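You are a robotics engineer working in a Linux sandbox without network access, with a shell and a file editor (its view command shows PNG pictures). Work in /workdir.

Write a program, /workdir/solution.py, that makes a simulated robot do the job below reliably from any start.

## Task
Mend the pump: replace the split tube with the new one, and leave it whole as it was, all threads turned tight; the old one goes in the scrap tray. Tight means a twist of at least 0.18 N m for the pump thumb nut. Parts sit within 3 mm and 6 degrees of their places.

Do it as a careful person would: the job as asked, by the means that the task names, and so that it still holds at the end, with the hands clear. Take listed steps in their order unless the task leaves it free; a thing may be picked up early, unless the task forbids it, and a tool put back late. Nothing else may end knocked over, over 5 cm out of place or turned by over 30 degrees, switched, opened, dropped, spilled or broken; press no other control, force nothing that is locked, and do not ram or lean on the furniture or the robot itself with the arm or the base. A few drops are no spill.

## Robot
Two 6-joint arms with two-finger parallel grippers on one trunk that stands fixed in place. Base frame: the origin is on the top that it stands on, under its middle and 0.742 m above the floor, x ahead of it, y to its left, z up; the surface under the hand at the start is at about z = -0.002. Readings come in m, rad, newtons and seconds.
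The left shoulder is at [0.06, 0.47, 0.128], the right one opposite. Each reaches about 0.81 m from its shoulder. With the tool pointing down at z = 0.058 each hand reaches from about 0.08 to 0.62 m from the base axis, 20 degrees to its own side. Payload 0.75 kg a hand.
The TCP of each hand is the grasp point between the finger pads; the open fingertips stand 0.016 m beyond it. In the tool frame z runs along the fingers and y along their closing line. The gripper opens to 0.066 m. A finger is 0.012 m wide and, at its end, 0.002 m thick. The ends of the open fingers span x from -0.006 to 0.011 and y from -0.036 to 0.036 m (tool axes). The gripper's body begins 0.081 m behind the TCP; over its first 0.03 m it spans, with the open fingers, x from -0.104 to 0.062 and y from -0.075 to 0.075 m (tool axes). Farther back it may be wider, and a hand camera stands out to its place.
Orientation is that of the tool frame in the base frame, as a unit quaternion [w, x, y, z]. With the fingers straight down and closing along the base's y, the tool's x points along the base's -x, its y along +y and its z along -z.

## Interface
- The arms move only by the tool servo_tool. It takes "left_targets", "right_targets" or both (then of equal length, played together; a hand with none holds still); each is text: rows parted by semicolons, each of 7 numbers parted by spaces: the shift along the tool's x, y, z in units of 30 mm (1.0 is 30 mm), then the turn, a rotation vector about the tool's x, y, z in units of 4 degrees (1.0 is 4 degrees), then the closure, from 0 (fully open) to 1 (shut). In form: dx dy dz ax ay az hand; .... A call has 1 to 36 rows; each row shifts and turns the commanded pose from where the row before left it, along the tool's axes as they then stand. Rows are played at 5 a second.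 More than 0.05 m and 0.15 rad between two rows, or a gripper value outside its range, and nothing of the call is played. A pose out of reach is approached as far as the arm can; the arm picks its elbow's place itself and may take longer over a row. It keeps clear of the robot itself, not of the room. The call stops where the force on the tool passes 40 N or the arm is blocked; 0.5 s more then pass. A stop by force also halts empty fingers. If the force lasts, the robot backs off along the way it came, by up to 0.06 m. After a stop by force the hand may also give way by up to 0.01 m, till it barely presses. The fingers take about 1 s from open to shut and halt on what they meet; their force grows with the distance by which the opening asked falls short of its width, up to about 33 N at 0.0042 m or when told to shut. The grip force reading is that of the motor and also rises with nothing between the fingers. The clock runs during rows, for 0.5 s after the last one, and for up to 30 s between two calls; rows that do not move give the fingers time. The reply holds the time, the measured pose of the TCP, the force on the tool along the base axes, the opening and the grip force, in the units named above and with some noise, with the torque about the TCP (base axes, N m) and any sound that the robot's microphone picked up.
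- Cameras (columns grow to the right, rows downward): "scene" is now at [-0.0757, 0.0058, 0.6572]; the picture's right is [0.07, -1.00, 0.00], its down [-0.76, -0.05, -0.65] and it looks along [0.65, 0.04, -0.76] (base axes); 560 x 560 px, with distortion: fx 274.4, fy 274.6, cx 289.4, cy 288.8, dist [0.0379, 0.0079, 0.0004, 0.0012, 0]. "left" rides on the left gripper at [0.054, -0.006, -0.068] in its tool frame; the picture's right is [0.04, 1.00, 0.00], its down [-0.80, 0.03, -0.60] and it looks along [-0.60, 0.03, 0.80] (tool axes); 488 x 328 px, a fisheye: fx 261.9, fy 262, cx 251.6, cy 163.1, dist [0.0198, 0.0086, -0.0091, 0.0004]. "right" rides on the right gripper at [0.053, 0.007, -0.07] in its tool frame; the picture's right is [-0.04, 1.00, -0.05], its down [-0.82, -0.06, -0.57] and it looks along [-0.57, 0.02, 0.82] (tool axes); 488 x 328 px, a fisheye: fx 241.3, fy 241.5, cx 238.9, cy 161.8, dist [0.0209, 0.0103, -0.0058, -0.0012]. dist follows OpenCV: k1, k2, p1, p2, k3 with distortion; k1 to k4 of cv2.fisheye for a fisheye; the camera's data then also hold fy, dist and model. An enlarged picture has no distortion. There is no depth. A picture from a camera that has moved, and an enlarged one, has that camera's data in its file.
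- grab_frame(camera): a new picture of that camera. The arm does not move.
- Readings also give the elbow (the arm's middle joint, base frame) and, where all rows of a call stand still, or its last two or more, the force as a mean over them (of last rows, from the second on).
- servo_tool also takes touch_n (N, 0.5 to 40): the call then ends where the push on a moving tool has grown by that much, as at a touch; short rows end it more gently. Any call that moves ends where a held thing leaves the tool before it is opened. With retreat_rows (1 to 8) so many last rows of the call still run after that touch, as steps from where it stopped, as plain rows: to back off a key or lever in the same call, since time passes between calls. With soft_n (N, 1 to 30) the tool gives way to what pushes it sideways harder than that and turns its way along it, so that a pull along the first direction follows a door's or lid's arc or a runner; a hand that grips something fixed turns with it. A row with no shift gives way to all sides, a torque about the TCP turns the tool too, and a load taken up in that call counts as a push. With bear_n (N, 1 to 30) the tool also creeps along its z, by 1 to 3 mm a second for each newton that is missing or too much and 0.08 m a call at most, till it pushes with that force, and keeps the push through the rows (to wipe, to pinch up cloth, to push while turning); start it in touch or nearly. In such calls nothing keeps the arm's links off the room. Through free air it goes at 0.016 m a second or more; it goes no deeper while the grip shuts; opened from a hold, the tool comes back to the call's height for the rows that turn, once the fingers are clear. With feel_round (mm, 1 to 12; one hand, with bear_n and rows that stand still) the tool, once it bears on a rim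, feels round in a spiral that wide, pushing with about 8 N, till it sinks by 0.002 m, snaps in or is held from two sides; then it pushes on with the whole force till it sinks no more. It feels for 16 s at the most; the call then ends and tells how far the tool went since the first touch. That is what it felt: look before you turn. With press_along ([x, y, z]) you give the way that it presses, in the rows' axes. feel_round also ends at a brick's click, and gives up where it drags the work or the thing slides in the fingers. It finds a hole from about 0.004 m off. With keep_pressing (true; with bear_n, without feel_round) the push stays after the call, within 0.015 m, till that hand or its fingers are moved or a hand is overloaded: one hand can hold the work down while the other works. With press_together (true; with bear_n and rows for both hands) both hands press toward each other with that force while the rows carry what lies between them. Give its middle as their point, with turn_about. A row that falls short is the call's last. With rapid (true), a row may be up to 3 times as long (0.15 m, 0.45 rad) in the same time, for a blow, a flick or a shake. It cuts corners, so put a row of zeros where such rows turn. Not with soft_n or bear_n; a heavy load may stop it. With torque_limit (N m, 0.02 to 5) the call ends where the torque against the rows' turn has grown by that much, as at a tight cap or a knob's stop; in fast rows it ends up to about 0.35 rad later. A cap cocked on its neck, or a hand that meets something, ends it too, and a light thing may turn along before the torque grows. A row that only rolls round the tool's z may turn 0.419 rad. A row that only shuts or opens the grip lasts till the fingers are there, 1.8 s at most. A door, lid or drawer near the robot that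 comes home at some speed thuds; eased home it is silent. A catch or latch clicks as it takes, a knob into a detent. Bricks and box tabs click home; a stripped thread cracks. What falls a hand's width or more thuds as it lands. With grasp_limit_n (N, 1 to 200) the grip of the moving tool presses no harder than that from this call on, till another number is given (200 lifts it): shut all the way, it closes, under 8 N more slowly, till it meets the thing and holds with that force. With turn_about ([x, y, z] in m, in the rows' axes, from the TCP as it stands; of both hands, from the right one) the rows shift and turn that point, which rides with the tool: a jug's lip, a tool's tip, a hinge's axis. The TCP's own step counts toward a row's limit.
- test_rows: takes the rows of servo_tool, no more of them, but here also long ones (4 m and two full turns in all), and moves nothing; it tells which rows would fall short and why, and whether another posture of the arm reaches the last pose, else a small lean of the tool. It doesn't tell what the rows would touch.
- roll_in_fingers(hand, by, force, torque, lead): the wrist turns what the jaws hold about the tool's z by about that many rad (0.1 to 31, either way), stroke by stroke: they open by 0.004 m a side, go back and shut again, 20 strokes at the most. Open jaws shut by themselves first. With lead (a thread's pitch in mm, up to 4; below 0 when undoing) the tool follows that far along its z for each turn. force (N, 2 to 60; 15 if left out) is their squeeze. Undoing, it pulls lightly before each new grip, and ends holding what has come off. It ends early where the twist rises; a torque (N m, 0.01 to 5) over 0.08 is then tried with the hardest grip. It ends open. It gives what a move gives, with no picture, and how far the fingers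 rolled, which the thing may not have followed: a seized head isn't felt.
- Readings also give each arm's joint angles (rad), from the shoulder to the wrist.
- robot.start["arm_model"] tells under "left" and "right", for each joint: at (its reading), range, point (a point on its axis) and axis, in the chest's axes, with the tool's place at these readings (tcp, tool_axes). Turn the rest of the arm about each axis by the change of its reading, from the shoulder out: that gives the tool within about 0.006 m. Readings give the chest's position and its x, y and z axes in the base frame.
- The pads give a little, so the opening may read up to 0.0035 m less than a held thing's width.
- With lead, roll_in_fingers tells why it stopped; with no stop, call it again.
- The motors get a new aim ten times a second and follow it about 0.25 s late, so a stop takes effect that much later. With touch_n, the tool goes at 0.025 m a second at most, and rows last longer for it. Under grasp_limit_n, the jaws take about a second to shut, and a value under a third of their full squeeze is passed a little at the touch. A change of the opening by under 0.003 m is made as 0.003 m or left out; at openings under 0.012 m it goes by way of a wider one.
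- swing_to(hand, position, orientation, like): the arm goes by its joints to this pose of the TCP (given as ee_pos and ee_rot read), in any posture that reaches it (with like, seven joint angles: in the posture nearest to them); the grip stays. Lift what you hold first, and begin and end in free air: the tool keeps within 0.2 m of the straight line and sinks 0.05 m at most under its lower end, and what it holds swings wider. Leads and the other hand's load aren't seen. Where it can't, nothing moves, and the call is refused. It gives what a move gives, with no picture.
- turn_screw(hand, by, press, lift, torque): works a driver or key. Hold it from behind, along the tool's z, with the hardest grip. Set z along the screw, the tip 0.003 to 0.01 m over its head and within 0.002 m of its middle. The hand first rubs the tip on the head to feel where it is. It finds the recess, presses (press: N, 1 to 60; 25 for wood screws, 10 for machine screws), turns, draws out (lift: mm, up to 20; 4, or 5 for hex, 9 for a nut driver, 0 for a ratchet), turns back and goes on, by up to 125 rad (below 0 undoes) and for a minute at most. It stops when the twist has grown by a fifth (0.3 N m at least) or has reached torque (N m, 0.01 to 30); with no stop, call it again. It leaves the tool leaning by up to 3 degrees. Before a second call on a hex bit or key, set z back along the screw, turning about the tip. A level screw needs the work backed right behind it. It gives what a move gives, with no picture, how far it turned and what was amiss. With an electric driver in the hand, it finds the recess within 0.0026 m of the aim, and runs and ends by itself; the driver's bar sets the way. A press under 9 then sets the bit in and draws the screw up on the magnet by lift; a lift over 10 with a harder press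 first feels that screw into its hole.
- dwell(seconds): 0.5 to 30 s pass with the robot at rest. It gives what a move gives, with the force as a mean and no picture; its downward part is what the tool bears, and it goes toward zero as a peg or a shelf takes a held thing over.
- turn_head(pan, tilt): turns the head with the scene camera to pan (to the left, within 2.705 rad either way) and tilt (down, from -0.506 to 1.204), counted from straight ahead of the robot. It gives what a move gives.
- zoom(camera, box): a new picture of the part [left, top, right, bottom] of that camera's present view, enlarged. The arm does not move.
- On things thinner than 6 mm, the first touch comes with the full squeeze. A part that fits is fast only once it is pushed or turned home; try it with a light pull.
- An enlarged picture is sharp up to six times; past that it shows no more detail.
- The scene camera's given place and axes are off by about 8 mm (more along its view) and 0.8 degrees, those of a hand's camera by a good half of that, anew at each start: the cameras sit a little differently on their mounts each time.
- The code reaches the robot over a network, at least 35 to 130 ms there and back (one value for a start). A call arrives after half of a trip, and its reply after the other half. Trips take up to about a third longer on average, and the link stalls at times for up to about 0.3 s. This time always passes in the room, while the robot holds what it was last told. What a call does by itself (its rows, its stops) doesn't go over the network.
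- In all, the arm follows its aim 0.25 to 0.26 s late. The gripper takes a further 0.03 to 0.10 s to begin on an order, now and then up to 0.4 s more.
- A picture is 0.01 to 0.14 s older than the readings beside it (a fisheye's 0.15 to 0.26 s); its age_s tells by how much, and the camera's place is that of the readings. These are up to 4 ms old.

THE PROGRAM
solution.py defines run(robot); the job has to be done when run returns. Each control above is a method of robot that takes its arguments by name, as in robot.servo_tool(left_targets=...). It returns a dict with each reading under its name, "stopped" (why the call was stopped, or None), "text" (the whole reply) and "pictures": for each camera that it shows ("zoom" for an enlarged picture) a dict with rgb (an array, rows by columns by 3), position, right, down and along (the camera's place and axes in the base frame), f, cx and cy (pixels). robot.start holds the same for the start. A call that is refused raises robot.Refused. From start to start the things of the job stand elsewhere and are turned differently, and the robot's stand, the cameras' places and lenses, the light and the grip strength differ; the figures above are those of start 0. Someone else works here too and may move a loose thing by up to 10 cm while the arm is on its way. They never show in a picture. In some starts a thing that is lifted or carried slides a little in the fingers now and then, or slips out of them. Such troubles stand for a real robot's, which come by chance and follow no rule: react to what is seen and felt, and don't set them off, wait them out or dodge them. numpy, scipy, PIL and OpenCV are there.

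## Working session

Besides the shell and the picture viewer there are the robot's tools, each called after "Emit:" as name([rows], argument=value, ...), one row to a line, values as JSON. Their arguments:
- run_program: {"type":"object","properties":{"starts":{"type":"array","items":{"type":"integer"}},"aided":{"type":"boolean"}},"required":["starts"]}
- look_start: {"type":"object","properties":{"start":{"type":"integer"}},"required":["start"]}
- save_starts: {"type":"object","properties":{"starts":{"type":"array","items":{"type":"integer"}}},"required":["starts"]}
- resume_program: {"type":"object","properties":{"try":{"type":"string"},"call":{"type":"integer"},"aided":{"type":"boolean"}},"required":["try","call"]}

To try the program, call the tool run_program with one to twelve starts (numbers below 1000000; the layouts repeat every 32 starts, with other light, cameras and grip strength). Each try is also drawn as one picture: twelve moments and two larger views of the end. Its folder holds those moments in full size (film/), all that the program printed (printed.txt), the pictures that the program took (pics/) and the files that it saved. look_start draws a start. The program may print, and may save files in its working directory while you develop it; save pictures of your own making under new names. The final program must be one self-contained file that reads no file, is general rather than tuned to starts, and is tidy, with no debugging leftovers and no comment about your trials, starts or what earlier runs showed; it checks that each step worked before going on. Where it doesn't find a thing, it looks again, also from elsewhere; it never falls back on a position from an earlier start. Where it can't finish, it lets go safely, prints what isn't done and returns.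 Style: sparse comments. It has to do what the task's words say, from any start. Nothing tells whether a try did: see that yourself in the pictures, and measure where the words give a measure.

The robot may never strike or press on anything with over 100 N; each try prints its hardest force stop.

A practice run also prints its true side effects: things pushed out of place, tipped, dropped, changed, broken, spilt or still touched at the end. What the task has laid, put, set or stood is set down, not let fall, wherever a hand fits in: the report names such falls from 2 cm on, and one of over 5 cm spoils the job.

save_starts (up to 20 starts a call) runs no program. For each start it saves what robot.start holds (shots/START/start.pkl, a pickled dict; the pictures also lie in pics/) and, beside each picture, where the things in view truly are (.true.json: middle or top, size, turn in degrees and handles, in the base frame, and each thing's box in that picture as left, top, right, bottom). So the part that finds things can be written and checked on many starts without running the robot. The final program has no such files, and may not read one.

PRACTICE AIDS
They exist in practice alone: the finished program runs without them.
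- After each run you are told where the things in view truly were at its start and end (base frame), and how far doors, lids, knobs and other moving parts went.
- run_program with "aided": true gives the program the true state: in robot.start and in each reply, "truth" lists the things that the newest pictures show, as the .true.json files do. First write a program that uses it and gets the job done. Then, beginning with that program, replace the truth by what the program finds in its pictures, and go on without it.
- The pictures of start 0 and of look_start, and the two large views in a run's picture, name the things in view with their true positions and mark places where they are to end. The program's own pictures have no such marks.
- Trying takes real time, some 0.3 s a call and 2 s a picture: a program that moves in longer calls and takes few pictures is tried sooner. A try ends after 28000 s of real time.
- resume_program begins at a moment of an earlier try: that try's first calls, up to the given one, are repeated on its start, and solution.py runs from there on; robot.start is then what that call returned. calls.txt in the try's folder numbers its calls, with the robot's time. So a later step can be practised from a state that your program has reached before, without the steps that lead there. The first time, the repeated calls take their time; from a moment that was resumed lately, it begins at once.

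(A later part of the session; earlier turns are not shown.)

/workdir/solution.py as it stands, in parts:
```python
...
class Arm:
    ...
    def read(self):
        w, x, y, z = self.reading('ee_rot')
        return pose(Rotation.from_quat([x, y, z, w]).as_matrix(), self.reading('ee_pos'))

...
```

Emit:
run_program(starts=[2000,2003,2008,2013,2017,2019,2020,2022,2023,2024,2027,2029], aided=false)

```text
start 2000: the program ran to its end; ended at 1066 s after 574 calls; force stops 0; side effects: none; picture: runs/051_start2000/film.png
truly, at the start (base frame, m): pump rotor middle [0.177, -0.004, 0.071], turned -80.0 degrees; new tube middle [0.197, 0.193, 0.025], turned 57.0 degrees; pump cover middle [0.172, -0.005, 0.091], turned -80.0 degrees; pump thumb nut middle [0.163, 0.047, 0.093], turned -80.0 degrees; pump thumb nut middle [0.181, -0.058, 0.093], turned -80.0 degrees; split tube middle [0.156, -0.008, 0.078], turned -80.0 degrees; scrap tray top [0.226, -0.266, 0.014], turned 102.0 degrees; detergent pump leaflet middle [0.46, -0.04, 0.131], turned -78.0 degrees; scrap tray middle [0.226, -0.266, 0.023], turned 102.0 degrees; detergent pump middle [0.172, -0.005, 0.056], turned -80.0 degrees; detergent pump board middle [0.191, -0.002, 0.01], turned -80.0 degrees
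truly, at the end (base frame, m): pump rotor middle [0.177, -0.005, 0.071], turned -81.0 degrees; new tube middle [0.155, -0.009, 0.078], turned -81.0 degrees; pump cover middle [0.173, -0.005, 0.091], turned -81.0 degrees; pump thumb nut middle [0.164, 0.047, 0.093], turned -43.0 degrees; pump thumb nut middle [0.181, -0.058, 0.093], turned 167.0 degrees; split tube middle [0.23, -0.255, 0.029], turned -78.0 degrees; scrap tray top [0.227, -0.265, 0.014], turned 102.0 degrees; scrap tray middle [0.227, -0.265, 0.023], turned 102.0 degrees; detergent pump leaflet middle [0.46, -0.04, 0.131], turned -78.0 degrees; detergent pump middle [0.173, -0.005, 0.056], turned -81.0 degrees; detergent pump board middle [0.191, -0.002, 0.01], turned -80.0 degrees
The left nut is taken off.
The right nut is taken off.
The cover is taken off.
The split tube is laid in the scrap tray.
The new tube is fitted.
The cover is fitted.
The left nut is screwed on tight.
The right nut is screwed on tight.
The split tube is seen in the scrap tray at the end.

start 2003: the program ran to its end; ended at 1144 s after 612 calls; force stops 0; side effects: none; picture: runs/051_start2003/film.png
truly, at the start (base frame, m): pump rotor middle [0.271, -0.034, 0.064], turned -79.0 degrees; new tube middle [0.217, 0.14, 0.02], turned -162.0 degrees; pump cover middle [0.266, -0.035, 0.084], turned -79.0 degrees; pump thumb nut middle [0.257, 0.016, 0.086], turned -79.0 degrees; pump thumb nut middle [0.276, -0.086, 0.086], turned -79.0 degrees; split tube middle [0.25, -0.038, 0.071], turned -79.0 degrees; scrap tray top [0.319, -0.276, 0.009], turned 100.0 degrees; scrap tray middle [0.319, -0.276, 0.017], turned 100.0 degrees; detergent pump middle [0.266, -0.035, 0.049], turned -79.0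 degrees; detergent pump leaflet middle [0.542, 0.061, 0.126], turned -79.0 degrees; detergent pump board middle [0.285, -0.032, 0.005], turned -79.0 degrees
truly, at the end (base frame, m): pump rotor middle [0.271, -0.035, 0.064], turned -80.0 degrees; new tube middle [0.25, -0.039, 0.071], turned -80.0 degrees; pump cover middle [0.265, -0.035, 0.084], turned -80.0 degrees; pump thumb nut middle [0.257, 0.016, 0.086], turned 118.0 degrees; pump thumb nut middle [0.276, -0.086, 0.086], turned 27.0 degrees; split tube middle [0.321, -0.273, 0.024], turned -170.0 degrees; scrap tray top [0.32, -0.276, 0.009], turned 100.0 degrees; scrap tray middle [0.32, -0.276, 0.017], turned 100.0 degrees; detergent pump middle [0.267, -0.035, 0.049], turned -80.0 degrees; detergent pump board middle [0.285, -0.032, 0.005], turned -79.0 degrees; detergent pump leaflet middle [0.542, 0.061, 0.126], turned -79.0 degrees
The left nut is taken off.
The right nut is taken off.
The cover is taken off.
The split tube is laid in the scrap tray.
The new tube is fitted.
The cover is fitted.
The left nut is screwed on tight.
The right nut is screwed on tight.
The split tube is seen in the scrap tray at the end.

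start 2008: the program ran to its end; ended at 1133 s after 583 calls; force stops 0; side effects: none; picture: runs/051_start2008/film.png
truly, at the start (base frame, m): pump rotor middle [0.237, -0.047, 0.06], turned -100.0 degrees; new tube middle [0.329, 0.146, 0.016], turned -90.0 degrees; pump cover middle [0.233, -0.046, 0.08], turned -100.0 degrees; pump thumb nut middle [0.242, 0.005, 0.082], turned -100.0 degrees; pump thumb nut middle [0.224, -0.097, 0.083], turned -61.0 degrees; split tube middle [0.217, -0.043, 0.067], turned -100.0 degrees; scrap tray top [0.194, -0.291, 0.005], turned 87.0 degrees; detergent pump leaflet middle [0.486, -0.174, 0.123], turned -96.0 degrees; detergent pump middle [0.233, -0.046, 0.045], turned -100.0 degrees; detergent pump board middle [0.251, -0.049, 0.001], turned -100.0 degrees; scrap tray middle [0.194, -0.291, 0.014], turned 87.0 degrees
truly, at the end (base frame, m): pump rotor middle [0.237, -0.047, 0.06], turned -100.0 degrees; new tube middle [0.217, -0.044, 0.067], turned -100.0 degrees; pump cover middle [0.233, -0.045, 0.08], turned -100.0 degrees; pump thumb nut middle [0.242, 0.005, 0.082], turned 41.0 degrees; pump thumb nut middle [0.224, -0.097, 0.082], turned 37.0 degrees; split tube middle [0.2, -0.284, 0.02], turned -92.0 degrees; scrap tray top [0.194, -0.29, 0.005], turned 87.0 degrees; scrap tray middle [0.194, -0.29, 0.014], turned 87.0 degrees; detergent pump leaflet middle [0.486, -0.174, 0.123], turned -96.0 degrees; detergent pump middle [0.233, -0.046, 0.045], turned -100.0 degrees; detergent pump board middle [0.251, -0.049, 0.001], turned -100.0 degrees
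The left nut is taken off.
The right nut is taken off.
The cover is taken off.
The split tube is laid in the scrap tray.
The new tube is fitted.
The cover is fitted.
The left nut is screwed on tight.
The right nut is screwed on tight.
The split tube is seen in the scrap tray at the end.

start 2013: the program ran to its end; ended at 1110 s after 582 calls; force stops 0; side effects: none; picture: runs/051_start2013/film.png
truly, at the start (base frame, m): pump rotor middle [0.201, -0.043, 0.069], turned -77.0 degrees; new tube middle [0.214, 0.155, 0.024], turned -14.0 degrees; pump cover middle [0.197, -0.044, 0.089], turned -77.0 degrees; pump thumb nut middle [0.185, 0.006, 0.091], turned -154.0 degrees; pump thumb nut middle [0.209, -0.095, 0.091], turned 6.0 degrees; split tube middle [0.181, -0.048, 0.075], turned -77.0 degrees; scrap tray top [0.248, -0.289, 0.013], turned 98.0 degrees; detergent pump middle [0.197, -0.044, 0.054], turned -77.0 degrees; detergent pump leaflet middle [0.493, -0.1, 0.131], turned -76.0 degrees; scrap tray middle [0.248, -0.289, 0.022], turned 98.0 degrees; detergent pump board middle [0.215, -0.04, 0.009], turned -77.0 degrees
truly, at the end (base frame, m): pump rotor middle [0.201, -0.043, 0.069], turned -78.0 degrees; new tube middle [0.181, -0.048, 0.075], turned -78.0 degrees; pump cover middle [0.197, -0.044, 0.089], turned -78.0 degrees; pump thumb nut middle [0.186, 0.007, 0.09], turned 35.0 degrees; pump thumb nut middle [0.208, -0.095, 0.09], turned 127.0 degrees; split tube middle [0.25, -0.286, 0.028], turned -172.0 degrees; scrap tray top [0.248, -0.289, 0.013], turned 97.0 degrees; scrap tray middle [0.248, -0.289, 0.022], turned 97.0 degrees; detergent pump leaflet middle [0.493, -0.1, 0.131], turned -76.0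 degrees; detergent pump middle [0.197, -0.044, 0.054], turned -78.0 degrees; detergent pump board middle [0.215, -0.04, 0.009], turned -77.0 degrees
The left nut is taken off.
The right nut is taken off.
The cover is taken off.
The split tube is laid in the scrap tray.
The new tube is fitted.
The cover is fitted.
The left nut is screwed on tight.
The right nut is screwed on tight.
The split tube is seen in the scrap tray at the end.

start 2017: the program ran to its end; ended at 1175 s after 647 calls; force stops 0; side effects: none; picture: runs/051_start2017/film.png
truly, at the start (base frame, m): pump rotor middle [0.316, 0.015, 0.067], turned -96.0 degrees; new tube middle [0.41, 0.138, 0.023], turned 27.0 degrees; pump cover middle [0.311, 0.016, 0.087], turned -96.0 degrees; pump thumb nut middle [0.318, 0.067, 0.089], turned -96.0 degrees; pump thumb nut middle [0.306, -0.036, 0.09], turned -5.0 degrees; split tube middle [0.295, 0.017, 0.074], turned -96.0 degrees; scrap tray top [0.299, -0.236, 0.012], turned 79.0 degrees; detergent pump middle [0.312, 0.016, 0.052], turned -96.0 degrees; scrap tray middle [0.299, -0.236, 0.02], turned 79.0 degrees; detergent pump board middle [0.33, 0.013, 0.008], turned -96.0 degrees; detergent pump leaflet middle [0.581, -0.022, 0.129], turned -96.0 degrees
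truly, at the end (base frame, m): pump rotor middle [0.316, 0.015, 0.067], turned -97.0 degrees; new tube middle [0.296, 0.017, 0.074], turned -97.0 degrees; pump cover middle [0.312, 0.015, 0.087], turned -97.0 degrees; pump thumb nut middle [0.318, 0.067, 0.089], turned -155.0 degrees; pump thumb nut middle [0.306, -0.036, 0.089], turned -99.0 degrees; split tube middle [0.302, -0.231, 0.027], turned -101.0 degrees; scrap tray top [0.299, -0.236, 0.012], turned 79.0 degrees; scrap tray middle [0.299, -0.236, 0.02], turned 79.0 degrees; detergent pump middle [0.312, 0.016, 0.052], turned -97.0 degrees; detergent pump board middle [0.33, 0.014, 0.008], turned -96.0 degrees
The left nut is taken off.
The right nut is taken off.
The cover is taken off.
The split tube is laid in the scrap tray.
The new tube is fitted.
The cover is fitted.
The left nut is screwed on tight.
The right nut is screwed on tight.
The split tube is seen in the scrap tray at the end.

start 2019: the program ran to its end; ended at 1192 s after 619 calls; force stops 0; side effects: none; picture: runs/051_start2019/film.png
truly, at the start (base frame, m): pump rotor middle [0.312, -0.037, 0.07], turned -83.0 degrees; new tube middle [0.311, 0.107, 0.025], turned -171.0 degrees; pump cover middle [0.307, -0.037, 0.091], turned -83.0 degrees; pump thumb nut middle [0.301, 0.016, 0.093], turned -83.0 degrees; pump thumb nut middle [0.314, -0.09, 0.093], turned -83.0 degrees; split tube middle [0.29, -0.039, 0.077], turned -83.0 degrees; scrap tray top [0.356, -0.28, 0.013], turned 4.0 degrees; detergent pump middle [0.307, -0.037, 0.055], turned -83.0 degrees; scrap tray middle [0.356, -0.28, 0.022], turned 4.0 degrees; detergent pump board middle [0.326, -0.035, 0.009], turned -83.0 degrees;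 detergent pump leaflet middle [0.583, 0.096, 0.131], turned -85.0 degrees
truly, at the end (base frame, m): pump rotor middle [0.312, -0.036, 0.07], turned -84.0 degrees; new tube middle [0.291, -0.04, 0.077], turned -83.0 degrees; pump cover middle [0.307, -0.037, 0.091], turned -84.0 degrees; pump thumb nut middle [0.301, 0.016, 0.093], turned 16.0 degrees; pump thumb nut middle [0.314, -0.09, 0.093], turned -47.0 degrees; split tube middle [0.358, -0.28, 0.029], turned -176.0 degrees; scrap tray top [0.356, -0.28, 0.013], turned 3.0 degrees; scrap tray middle [0.356, -0.28, 0.022], turned 3.0 degrees; detergent pump middle [0.307, -0.037, 0.055], turned -83.0 degrees; detergent pump board middle [0.326, -0.035, 0.009], turned -83.0 degrees; detergent pump leaflet middle [0.583, 0.096, 0.131], turned -85.0 degrees
The left nut is taken off.
The right nut is taken off.
The cover is taken off.
The split tube is laid in the scrap tray.
The new tube is fitted.
The cover is fitted.
The left nut is screwed on tight.
The right nut is screwed on tight.
The split tube is seen in the scrap tray at the end.

start 2020: the program ran to its end; ended at 1163 s after 600 calls; force stops 0; side effects: none; picture: runs/051_start2020/film.png
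truly, at the start (base frame, m): pump rotor middle [0.285, -0.057, 0.07], turned -95.0 degrees; new tube middle [0.348, 0.08, 0.025], turned 103.0 degrees; pump cover middle [0.281, -0.057, 0.09], turned -95.0 degrees; pump thumb nut middle [0.286, -0.005, 0.092], turned -95.0 degrees; pump thumb nut middle [0.277, -0.109, 0.092], turned -95.0 degrees; split tube middle [0.264, -0.055, 0.077], turned -95.0 degrees; scrap tray top [0.255, -0.309, 0.014], turned 86.0 degrees; detergent pump middle [0.281, -0.057, 0.055], turned -95.0 degrees; detergent pump board middle [0.3, -0.058, 0.01], turned -95.0 degrees; detergent pump leaflet middle [0.564, -0.041, 0.131], turned -95.0 degrees; scrap tray middle [0.255, -0.309, 0.022], turned 86.0 degrees
truly, at the end (base frame, m): pump rotor middle [0.286, -0.058, 0.07], turned -96.0 degrees; new tube middle [0.265, -0.056, 0.077], turned -96.0 degrees; pump cover middle [0.281, -0.057, 0.09], turned -95.0 degrees; pump thumb nut middle [0.286, -0.005, 0.092], turned -75.0 degrees; pump thumb nut middle [0.276, -0.109, 0.092], turned -59.0 degrees; split tube middle [0.259, -0.305, 0.029], turned -94.0 degrees; scrap tray top [0.256, -0.309, 0.014], turned 86.0 degrees; scrap tray middle [0.256, -0.309, 0.022], turned 86.0 degrees; detergent pump middle [0.281, -0.057, 0.055], turned -95.0 degrees; detergent pump board middle [0.3, -0.059, 0.01], turned -95.0 degrees; detergent pump leaflet middle [0.564, -0.041, 0.131], turned -95.0 degrees
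The left nut is taken off.
The right nut is taken off.
The cover is taken off.
The split tube is laid in the scrap tray.
The new tube is fitted.
The cover is fitted.
The left nut is screwed on tight.
The right nut is screwed on tight.
The split tube is seen in the scrap tray at the end.

start 2022: the program ran to its end; ended at 1163 s after 609 calls; force stops 0; side effects: none; picture: runs/051_start2022/film.png
truly, at the start (base frame, m): pump rotor middle [0.222, -0.003, 0.07], turned -85.0 degrees; new tube middle [0.201, 0.223, 0.025], turned -61.0 degrees; pump cover middle [0.217, -0.004, 0.09], turned -85.0 degrees; pump thumb nut middle [0.213, 0.049, 0.092], turned -85.0 degrees; pump thumb nut middle [0.222, -0.056, 0.092], turned -85.0 degrees; split tube middle [0.201, -0.005, 0.077], turned -85.0 degrees; scrap tray top [0.248, -0.248, 0.013], turned 95.0 degrees; detergent pump leaflet middle [0.512, -0.057, 0.131], turned -86.0 degrees; detergent pump middle [0.218, -0.004, 0.055], turned -85.0 degrees; scrap tray middle [0.248, -0.248, 0.022], turned 95.0 degrees; detergent pump board middle [0.237, -0.002, 0.009], turned -85.0 degrees
truly, at the end (base frame, m): pump rotor middle [0.222, -0.004, 0.07], turned -86.0 degrees; new tube middle [0.202, -0.006, 0.077], turned -86.0 degrees; pump cover middle [0.218, -0.004, 0.09], turned -86.0 degrees; pump thumb nut middle [0.214, 0.049, 0.092], turned 161.0 degrees; pump thumb nut middle [0.222, -0.057, 0.092], turned 63.0 degrees; split tube middle [0.253, -0.244, 0.029], turned -85.0 degrees; scrap tray top [0.249, -0.248, 0.013], turned 95.0 degrees; scrap tray middle [0.249, -0.248, 0.022], turned 95.0 degrees; detergent pump middle [0.218, -0.004, 0.055], turned -86.0 degrees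; detergent pump leaflet middle [0.512, -0.057, 0.131], turned -86.0 degrees; detergent pump board middle [0.237, -0.002, 0.009], turned -85.0 degrees
The left nut is taken off.
The right nut is taken off.
The cover is taken off.
The split tube is laid in the scrap tray.
The new tube is fitted.
The cover is fitted.
The left nut is screwed on tight.
The right nut is screwed on tight.
The split tube is seen in the scrap tray at the end.

start 2023: the program ran to its end; ended at 1064 s after 597 calls; force stops 0; side effects: none; picture: runs/051_start2023/film.png
truly, at the start (base frame, m): pump rotor middle [0.288, 0.008, 0.067], turned -80.0 degrees; new tube middle [0.345, 0.236, 0.02], turned -12.0 degrees; pump cover middle [0.283, 0.007, 0.088], turned -80.0 degrees; pump thumb nut middle [0.274, 0.061, 0.091], turned -74.0 degrees; pump thumb nut middle [0.293, -0.048, 0.09], turned -80.0 degrees; split tube middle [0.266, 0.004, 0.074], turned -80.0 degrees; scrap tray top [0.362, -0.226, 0.008], turned 86.0 degrees; detergent pump middle [0.283, 0.007, 0.051], turned -80.0 degrees; scrap tray middle [0.362, -0.226, 0.016], turned 86.0 degrees; detergent pump board middle [0.303, 0.01, 0.004], turned -80.0 degrees; detergent pump leaflet middle [0.576, 0.051, 0.124], turned -80.0 degrees
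truly, at the end (base frame, m): pump rotor middle [0.288, 0.007, 0.067], turned -80.0 degrees; new tube middle [0.266, 0.003, 0.074], turned -80.0 degrees; pump cover middle [0.284, 0.007, 0.088], turned -80.0 degrees; pump thumb nut middle [0.274, 0.061, 0.09], turned -180.0 degrees; pump thumb nut middle [0.293, -0.048, 0.09], turned 122.0 degrees; split tube middle [0.366, -0.221, 0.024], turned -95.0 degrees; scrap tray top [0.362, -0.225, 0.008], turned 85.0 degrees; scrap tray middle [0.362, -0.225, 0.016], turned 85.0 degrees; detergent pump middle [0.283, 0.007, 0.051], turned -80.0 degrees; detergent pump board middle [0.303, 0.01, 0.004], turned -80.0 degrees; detergent pump leaflet middle [0.576, 0.051, 0.124], turned -80.0 degrees
The left nut is taken off.
The right nut is taken off.
The cover is taken off.
The split tube is laid in the scrap tray.
The new tube is fitted.
The cover is fitted.
The left nut is screwed on tight.
The right nut is screwed on tight.
The split tube is seen in the scrap tray at the end.

start 2024: the program ran to its end; ended at 1077 s after 573 calls; force stops 0; side effects: none; picture: runs/051_start2024/film.png
truly, at the start (base frame, m): pump rotor middle [0.252, -0.014, 0.071], turned -76.0 degrees; new tube middle [0.215, 0.101, 0.024], turned 115.0 degrees; pump cover middle [0.248, -0.016, 0.092], turned -76.0 degrees; pump thumb nut middle [0.235, 0.038, 0.095], turned 78.0 degrees; pump thumb nut middle [0.261, -0.069, 0.096], turned 140.0 degrees; split tube middle [0.231, -0.02, 0.078], turned -76.0 degrees; scrap tray top [0.32, -0.274, 0.012], turned 99.0 degrees; scrap tray middle [0.32, -0.274, 0.021], turned 99.0 degrees; detergent pump middle [0.248, -0.015, 0.055], turned -76.0 degrees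; detergent pump board middle [0.267, -0.011, 0.008], turned -76.0 degrees; detergent pump leaflet middle [0.54, -0.026, 0.129], turned -76.0 degrees
truly, at the end (base frame, m): pump rotor middle [0.253, -0.015, 0.071], turned -77.0 degrees; new tube middle [0.231, -0.019, 0.078], turned -77.0 degrees; pump cover middle [0.248, -0.015, 0.092], turned -77.0 degrees; pump thumb nut middle [0.236, 0.038, 0.094], turned 159.0 degrees; pump thumb nut middle [0.261, -0.069, 0.094], turned 162.0 degrees; split tube middle [0.325, -0.272, 0.028], turned -171.0 degrees; scrap tray top [0.321, -0.274, 0.012], turned 99.0 degrees; scrap tray middle [0.321, -0.274, 0.021], turned 99.0 degrees; detergent pump middle [0.248, -0.016, 0.055], turned -77.0 degrees; detergent pump board middle [0.267, -0.011, 0.008], turned -76.0 degrees; detergent pump leaflet middle [0.54, -0.026, 0.129], turned -76.0 degrees
The left nut is taken off.
The right nut is taken off.
The cover is taken off.
The split tube is laid in the scrap tray.
The new tube is fitted.
The cover is fitted.
The left nut is screwed on tight.
The right nut is screwed on tight.
The split tube is seen in the scrap tray at the end.

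start 2027: the program ran to its end; ended at 1068 s after 554 calls; force stops 0; side effects: none; picture: runs/051_start2027/film.png
truly, at the start (base frame, m): pump rotor middle [0.253, -0.043, 0.064], turned -98.0 degrees; new tube middle [0.332, 0.179, 0.02], turned -39.0 degrees; pump cover middle [0.248, -0.042, 0.084], turned -98.0 degrees; pump thumb nut middle [0.255, 0.01, 0.086], turned -98.0 degrees; pump thumb nut middle [0.241, -0.094, 0.088], turned 152.0 degrees; split tube middle [0.232, -0.04, 0.071], turned -98.0 degrees; scrap tray top [0.207, -0.278, 0.009], turned 83.0 degrees; detergent pump middle [0.248, -0.042, 0.049], turned -98.0 degrees; detergent pump leaflet middle [0.518, -0.144, 0.126], turned -94.0 degrees; detergent pump board middle [0.267, -0.045, 0.005], turned -98.0 degrees; scrap tray middle [0.207, -0.278, 0.017], turned 83.0 degrees
truly, at the end (base frame, m): pump rotor middle [0.252, -0.043, 0.064], turned -95.0 degrees; new tube middle [0.231, -0.041, 0.071], turned -98.0 degrees; pump cover middle [0.248, -0.043, 0.084], turned -97.0 degrees; pump thumb nut middle [0.255, 0.008, 0.086], turned -97.0 degrees; pump thumb nut middle [0.241, -0.095, 0.086], turned 149.0 degrees; split tube middle [0.211, -0.273, 0.024], turned -96.0 degrees; scrap tray top [0.208, -0.277, 0.009], turned 83.0 degrees; scrap tray middle [0.208, -0.277, 0.017], turned 83.0 degrees; detergent pump leaflet middle [0.518, -0.144, 0.126], turned -94.0 degrees; detergent pump middle [0.248, -0.043, 0.049], turned -98.0 degrees; detergent pump board middle [0.267, -0.045, 0.005], turned -98.0 degrees
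The left nut is taken off.
The right nut is taken off.
The cover is taken off.
The split tube is laid in the scrap tray.
The new tube is fitted.
The cover is fitted.
The left nut is screwed on tight.
The right nut is screwed on tight.
The split tube is seen in the scrap tray at the end.

start 2029: the program ran to its end; ended at 1197 s after 650 calls; force stops 0; side effects: none; picture: runs/051_start2029/film.png
truly, at the start (base frame, m): pump rotor middle [0.327, 0.041, 0.069], turned -87.0 degrees; new tube middle [0.416, 0.202, 0.021], turned 2.0 degrees; pump cover middle [0.322, 0.041, 0.09], turned -87.0 degrees; pump thumb nut middle [0.319, 0.096, 0.092], turned -87.0 degrees; pump thumb nut middle [0.325, -0.015, 0.092], turned -87.0 degrees; split tube middle [0.304, 0.04, 0.076], turned -87.0 degrees; scrap tray top [0.324, -0.222, 0.01], turned 88.0 degrees; detergent pump middle [0.322, 0.041, 0.053], turned -87.0 degrees; scrap tray middle [0.324, -0.222, 0.018], turned 88.0 degrees; detergent pump board middle [0.342, 0.042, 0.006], turned -87.0 degrees; detergent pump leaflet middle [0.606, 0.022, 0.126], turned -83.0 degrees
truly, at the end (base frame, m): pump rotor middle [0.327, 0.04, 0.069], turned -88.0 degrees; new tube middle [0.305, 0.039, 0.076], turned -88.0 degrees; pump cover middle [0.323, 0.039, 0.09], turned -88.0 degrees; pump thumb nut middle [0.32, 0.096, 0.092], turned -67.0 degrees; pump thumb nut middle [0.325, -0.015, 0.092], turned -68.0 degrees; split tube middle [0.326, -0.218, 0.025], turned -92.0 degrees; scrap tray top [0.324, -0.222, 0.01], turned 88.0 degrees; scrap tray middle [0.324, -0.222, 0.018], turned 88.0 degrees; detergent pump middle [0.322, 0.04, 0.053], turned -88.0 degrees; detergent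 pump board middle [0.342, 0.041, 0.006], turned -87.0 degrees
The left nut is taken off.
The right nut is taken off.
The cover is taken off.
The split tube is laid in the scrap tray.
The new tube is fitted.
The cover is fitted.
The left nut is screwed on tight.
The right nut is screwed on tight.
The split tube is seen in the scrap tray at the end.
```

```bash
cd /workdir && cmp solution.py old/final_051.py && echo "same as tested build" && python3 -c "import ast;ast.parse(open('solution.py').read());print('parses')" && wc -l solution.py && grep -nE "^(import|from) " solution.py; echo '--- file access / truth / debug:'; grep -nE "open\(|imwrite|imread|np\.(save|load)|pickle|truth|DEBUG|debug" solution.py; echo '--- prints:'; grep -n "print(" solution.py; echo '--- comments:'; grep -n "#" solution.py | head -60; echo '--- torque:'; grep -nE "torque|TIGHT" solution.py | head -40
```

```text
same as tested build
parses
1699 solution.py
2:import cv2
3:import numpy as np
4:from scipy import ndimage
5:from scipy.optimize import least_squares
6:from scipy.spatial import ConvexHull
7:from scipy.spatial.transform import Rotation
--- file access / truth / debug:
--- prints:
1681:                print(f'Setback: {trouble}.')
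1697:        print(f'The {part.name} is {state}.' if going else f'Not done: the {part.name} is not {state}.')
1699:        print('Not done: the hands are not clear.')
--- comments:
18:# ---------------------------------------------------------------- poses
93:# ---------------------------------------------------------------- fitting shapes to pictures
95:# Colours count for more than brightness, which changes with the hand's shadow.
324:# ---------------------------------------------------------------- shapes (mm, at nominal size)
433:# ---------------------------------------------------------------- arms
505:    # A fading shake of the wrist, which frees its joints from their friction.
709:# ---------------------------------------------------------------- what is where
1001:                # A part that bears on one end swivels about the fingers' closing line.
1060:                # A nut on its head also passes for one that stands, but not the other way round.
1112:# ---------------------------------------------------------------- taking and placing
1414:# ---------------------------------------------------------------- the job
--- torque:
529:    def torque(self):
531:        return -self.read()[:3, 2] @ self.reading('torque')
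573:        """Play joint aims as rows of tool steps; tells whether a limit of torque ended them."""
592:                if 'torque grew' in str(reply['stopped']):
1418:    TIGHT = 0.225
1485:        caught = too_low(3.2) or arm.roll_to(turn, torque_limit=0.1)
1511:            if arm.torque() > -0.22:
1535:            stopped = arm.roll(0.28, 0.012, torque_limit=self.TIGHT - 0.006 * attempt)
1537:            borne += arm.torque() > self.TIGHT + self.WRIST_FRICTION + (-0.03 if stopped else 0.05)
1551:            stiff = arm.roll_to(self.STROKE, pace, torque_limit=0.07) or arm.torque() > 0.3
```

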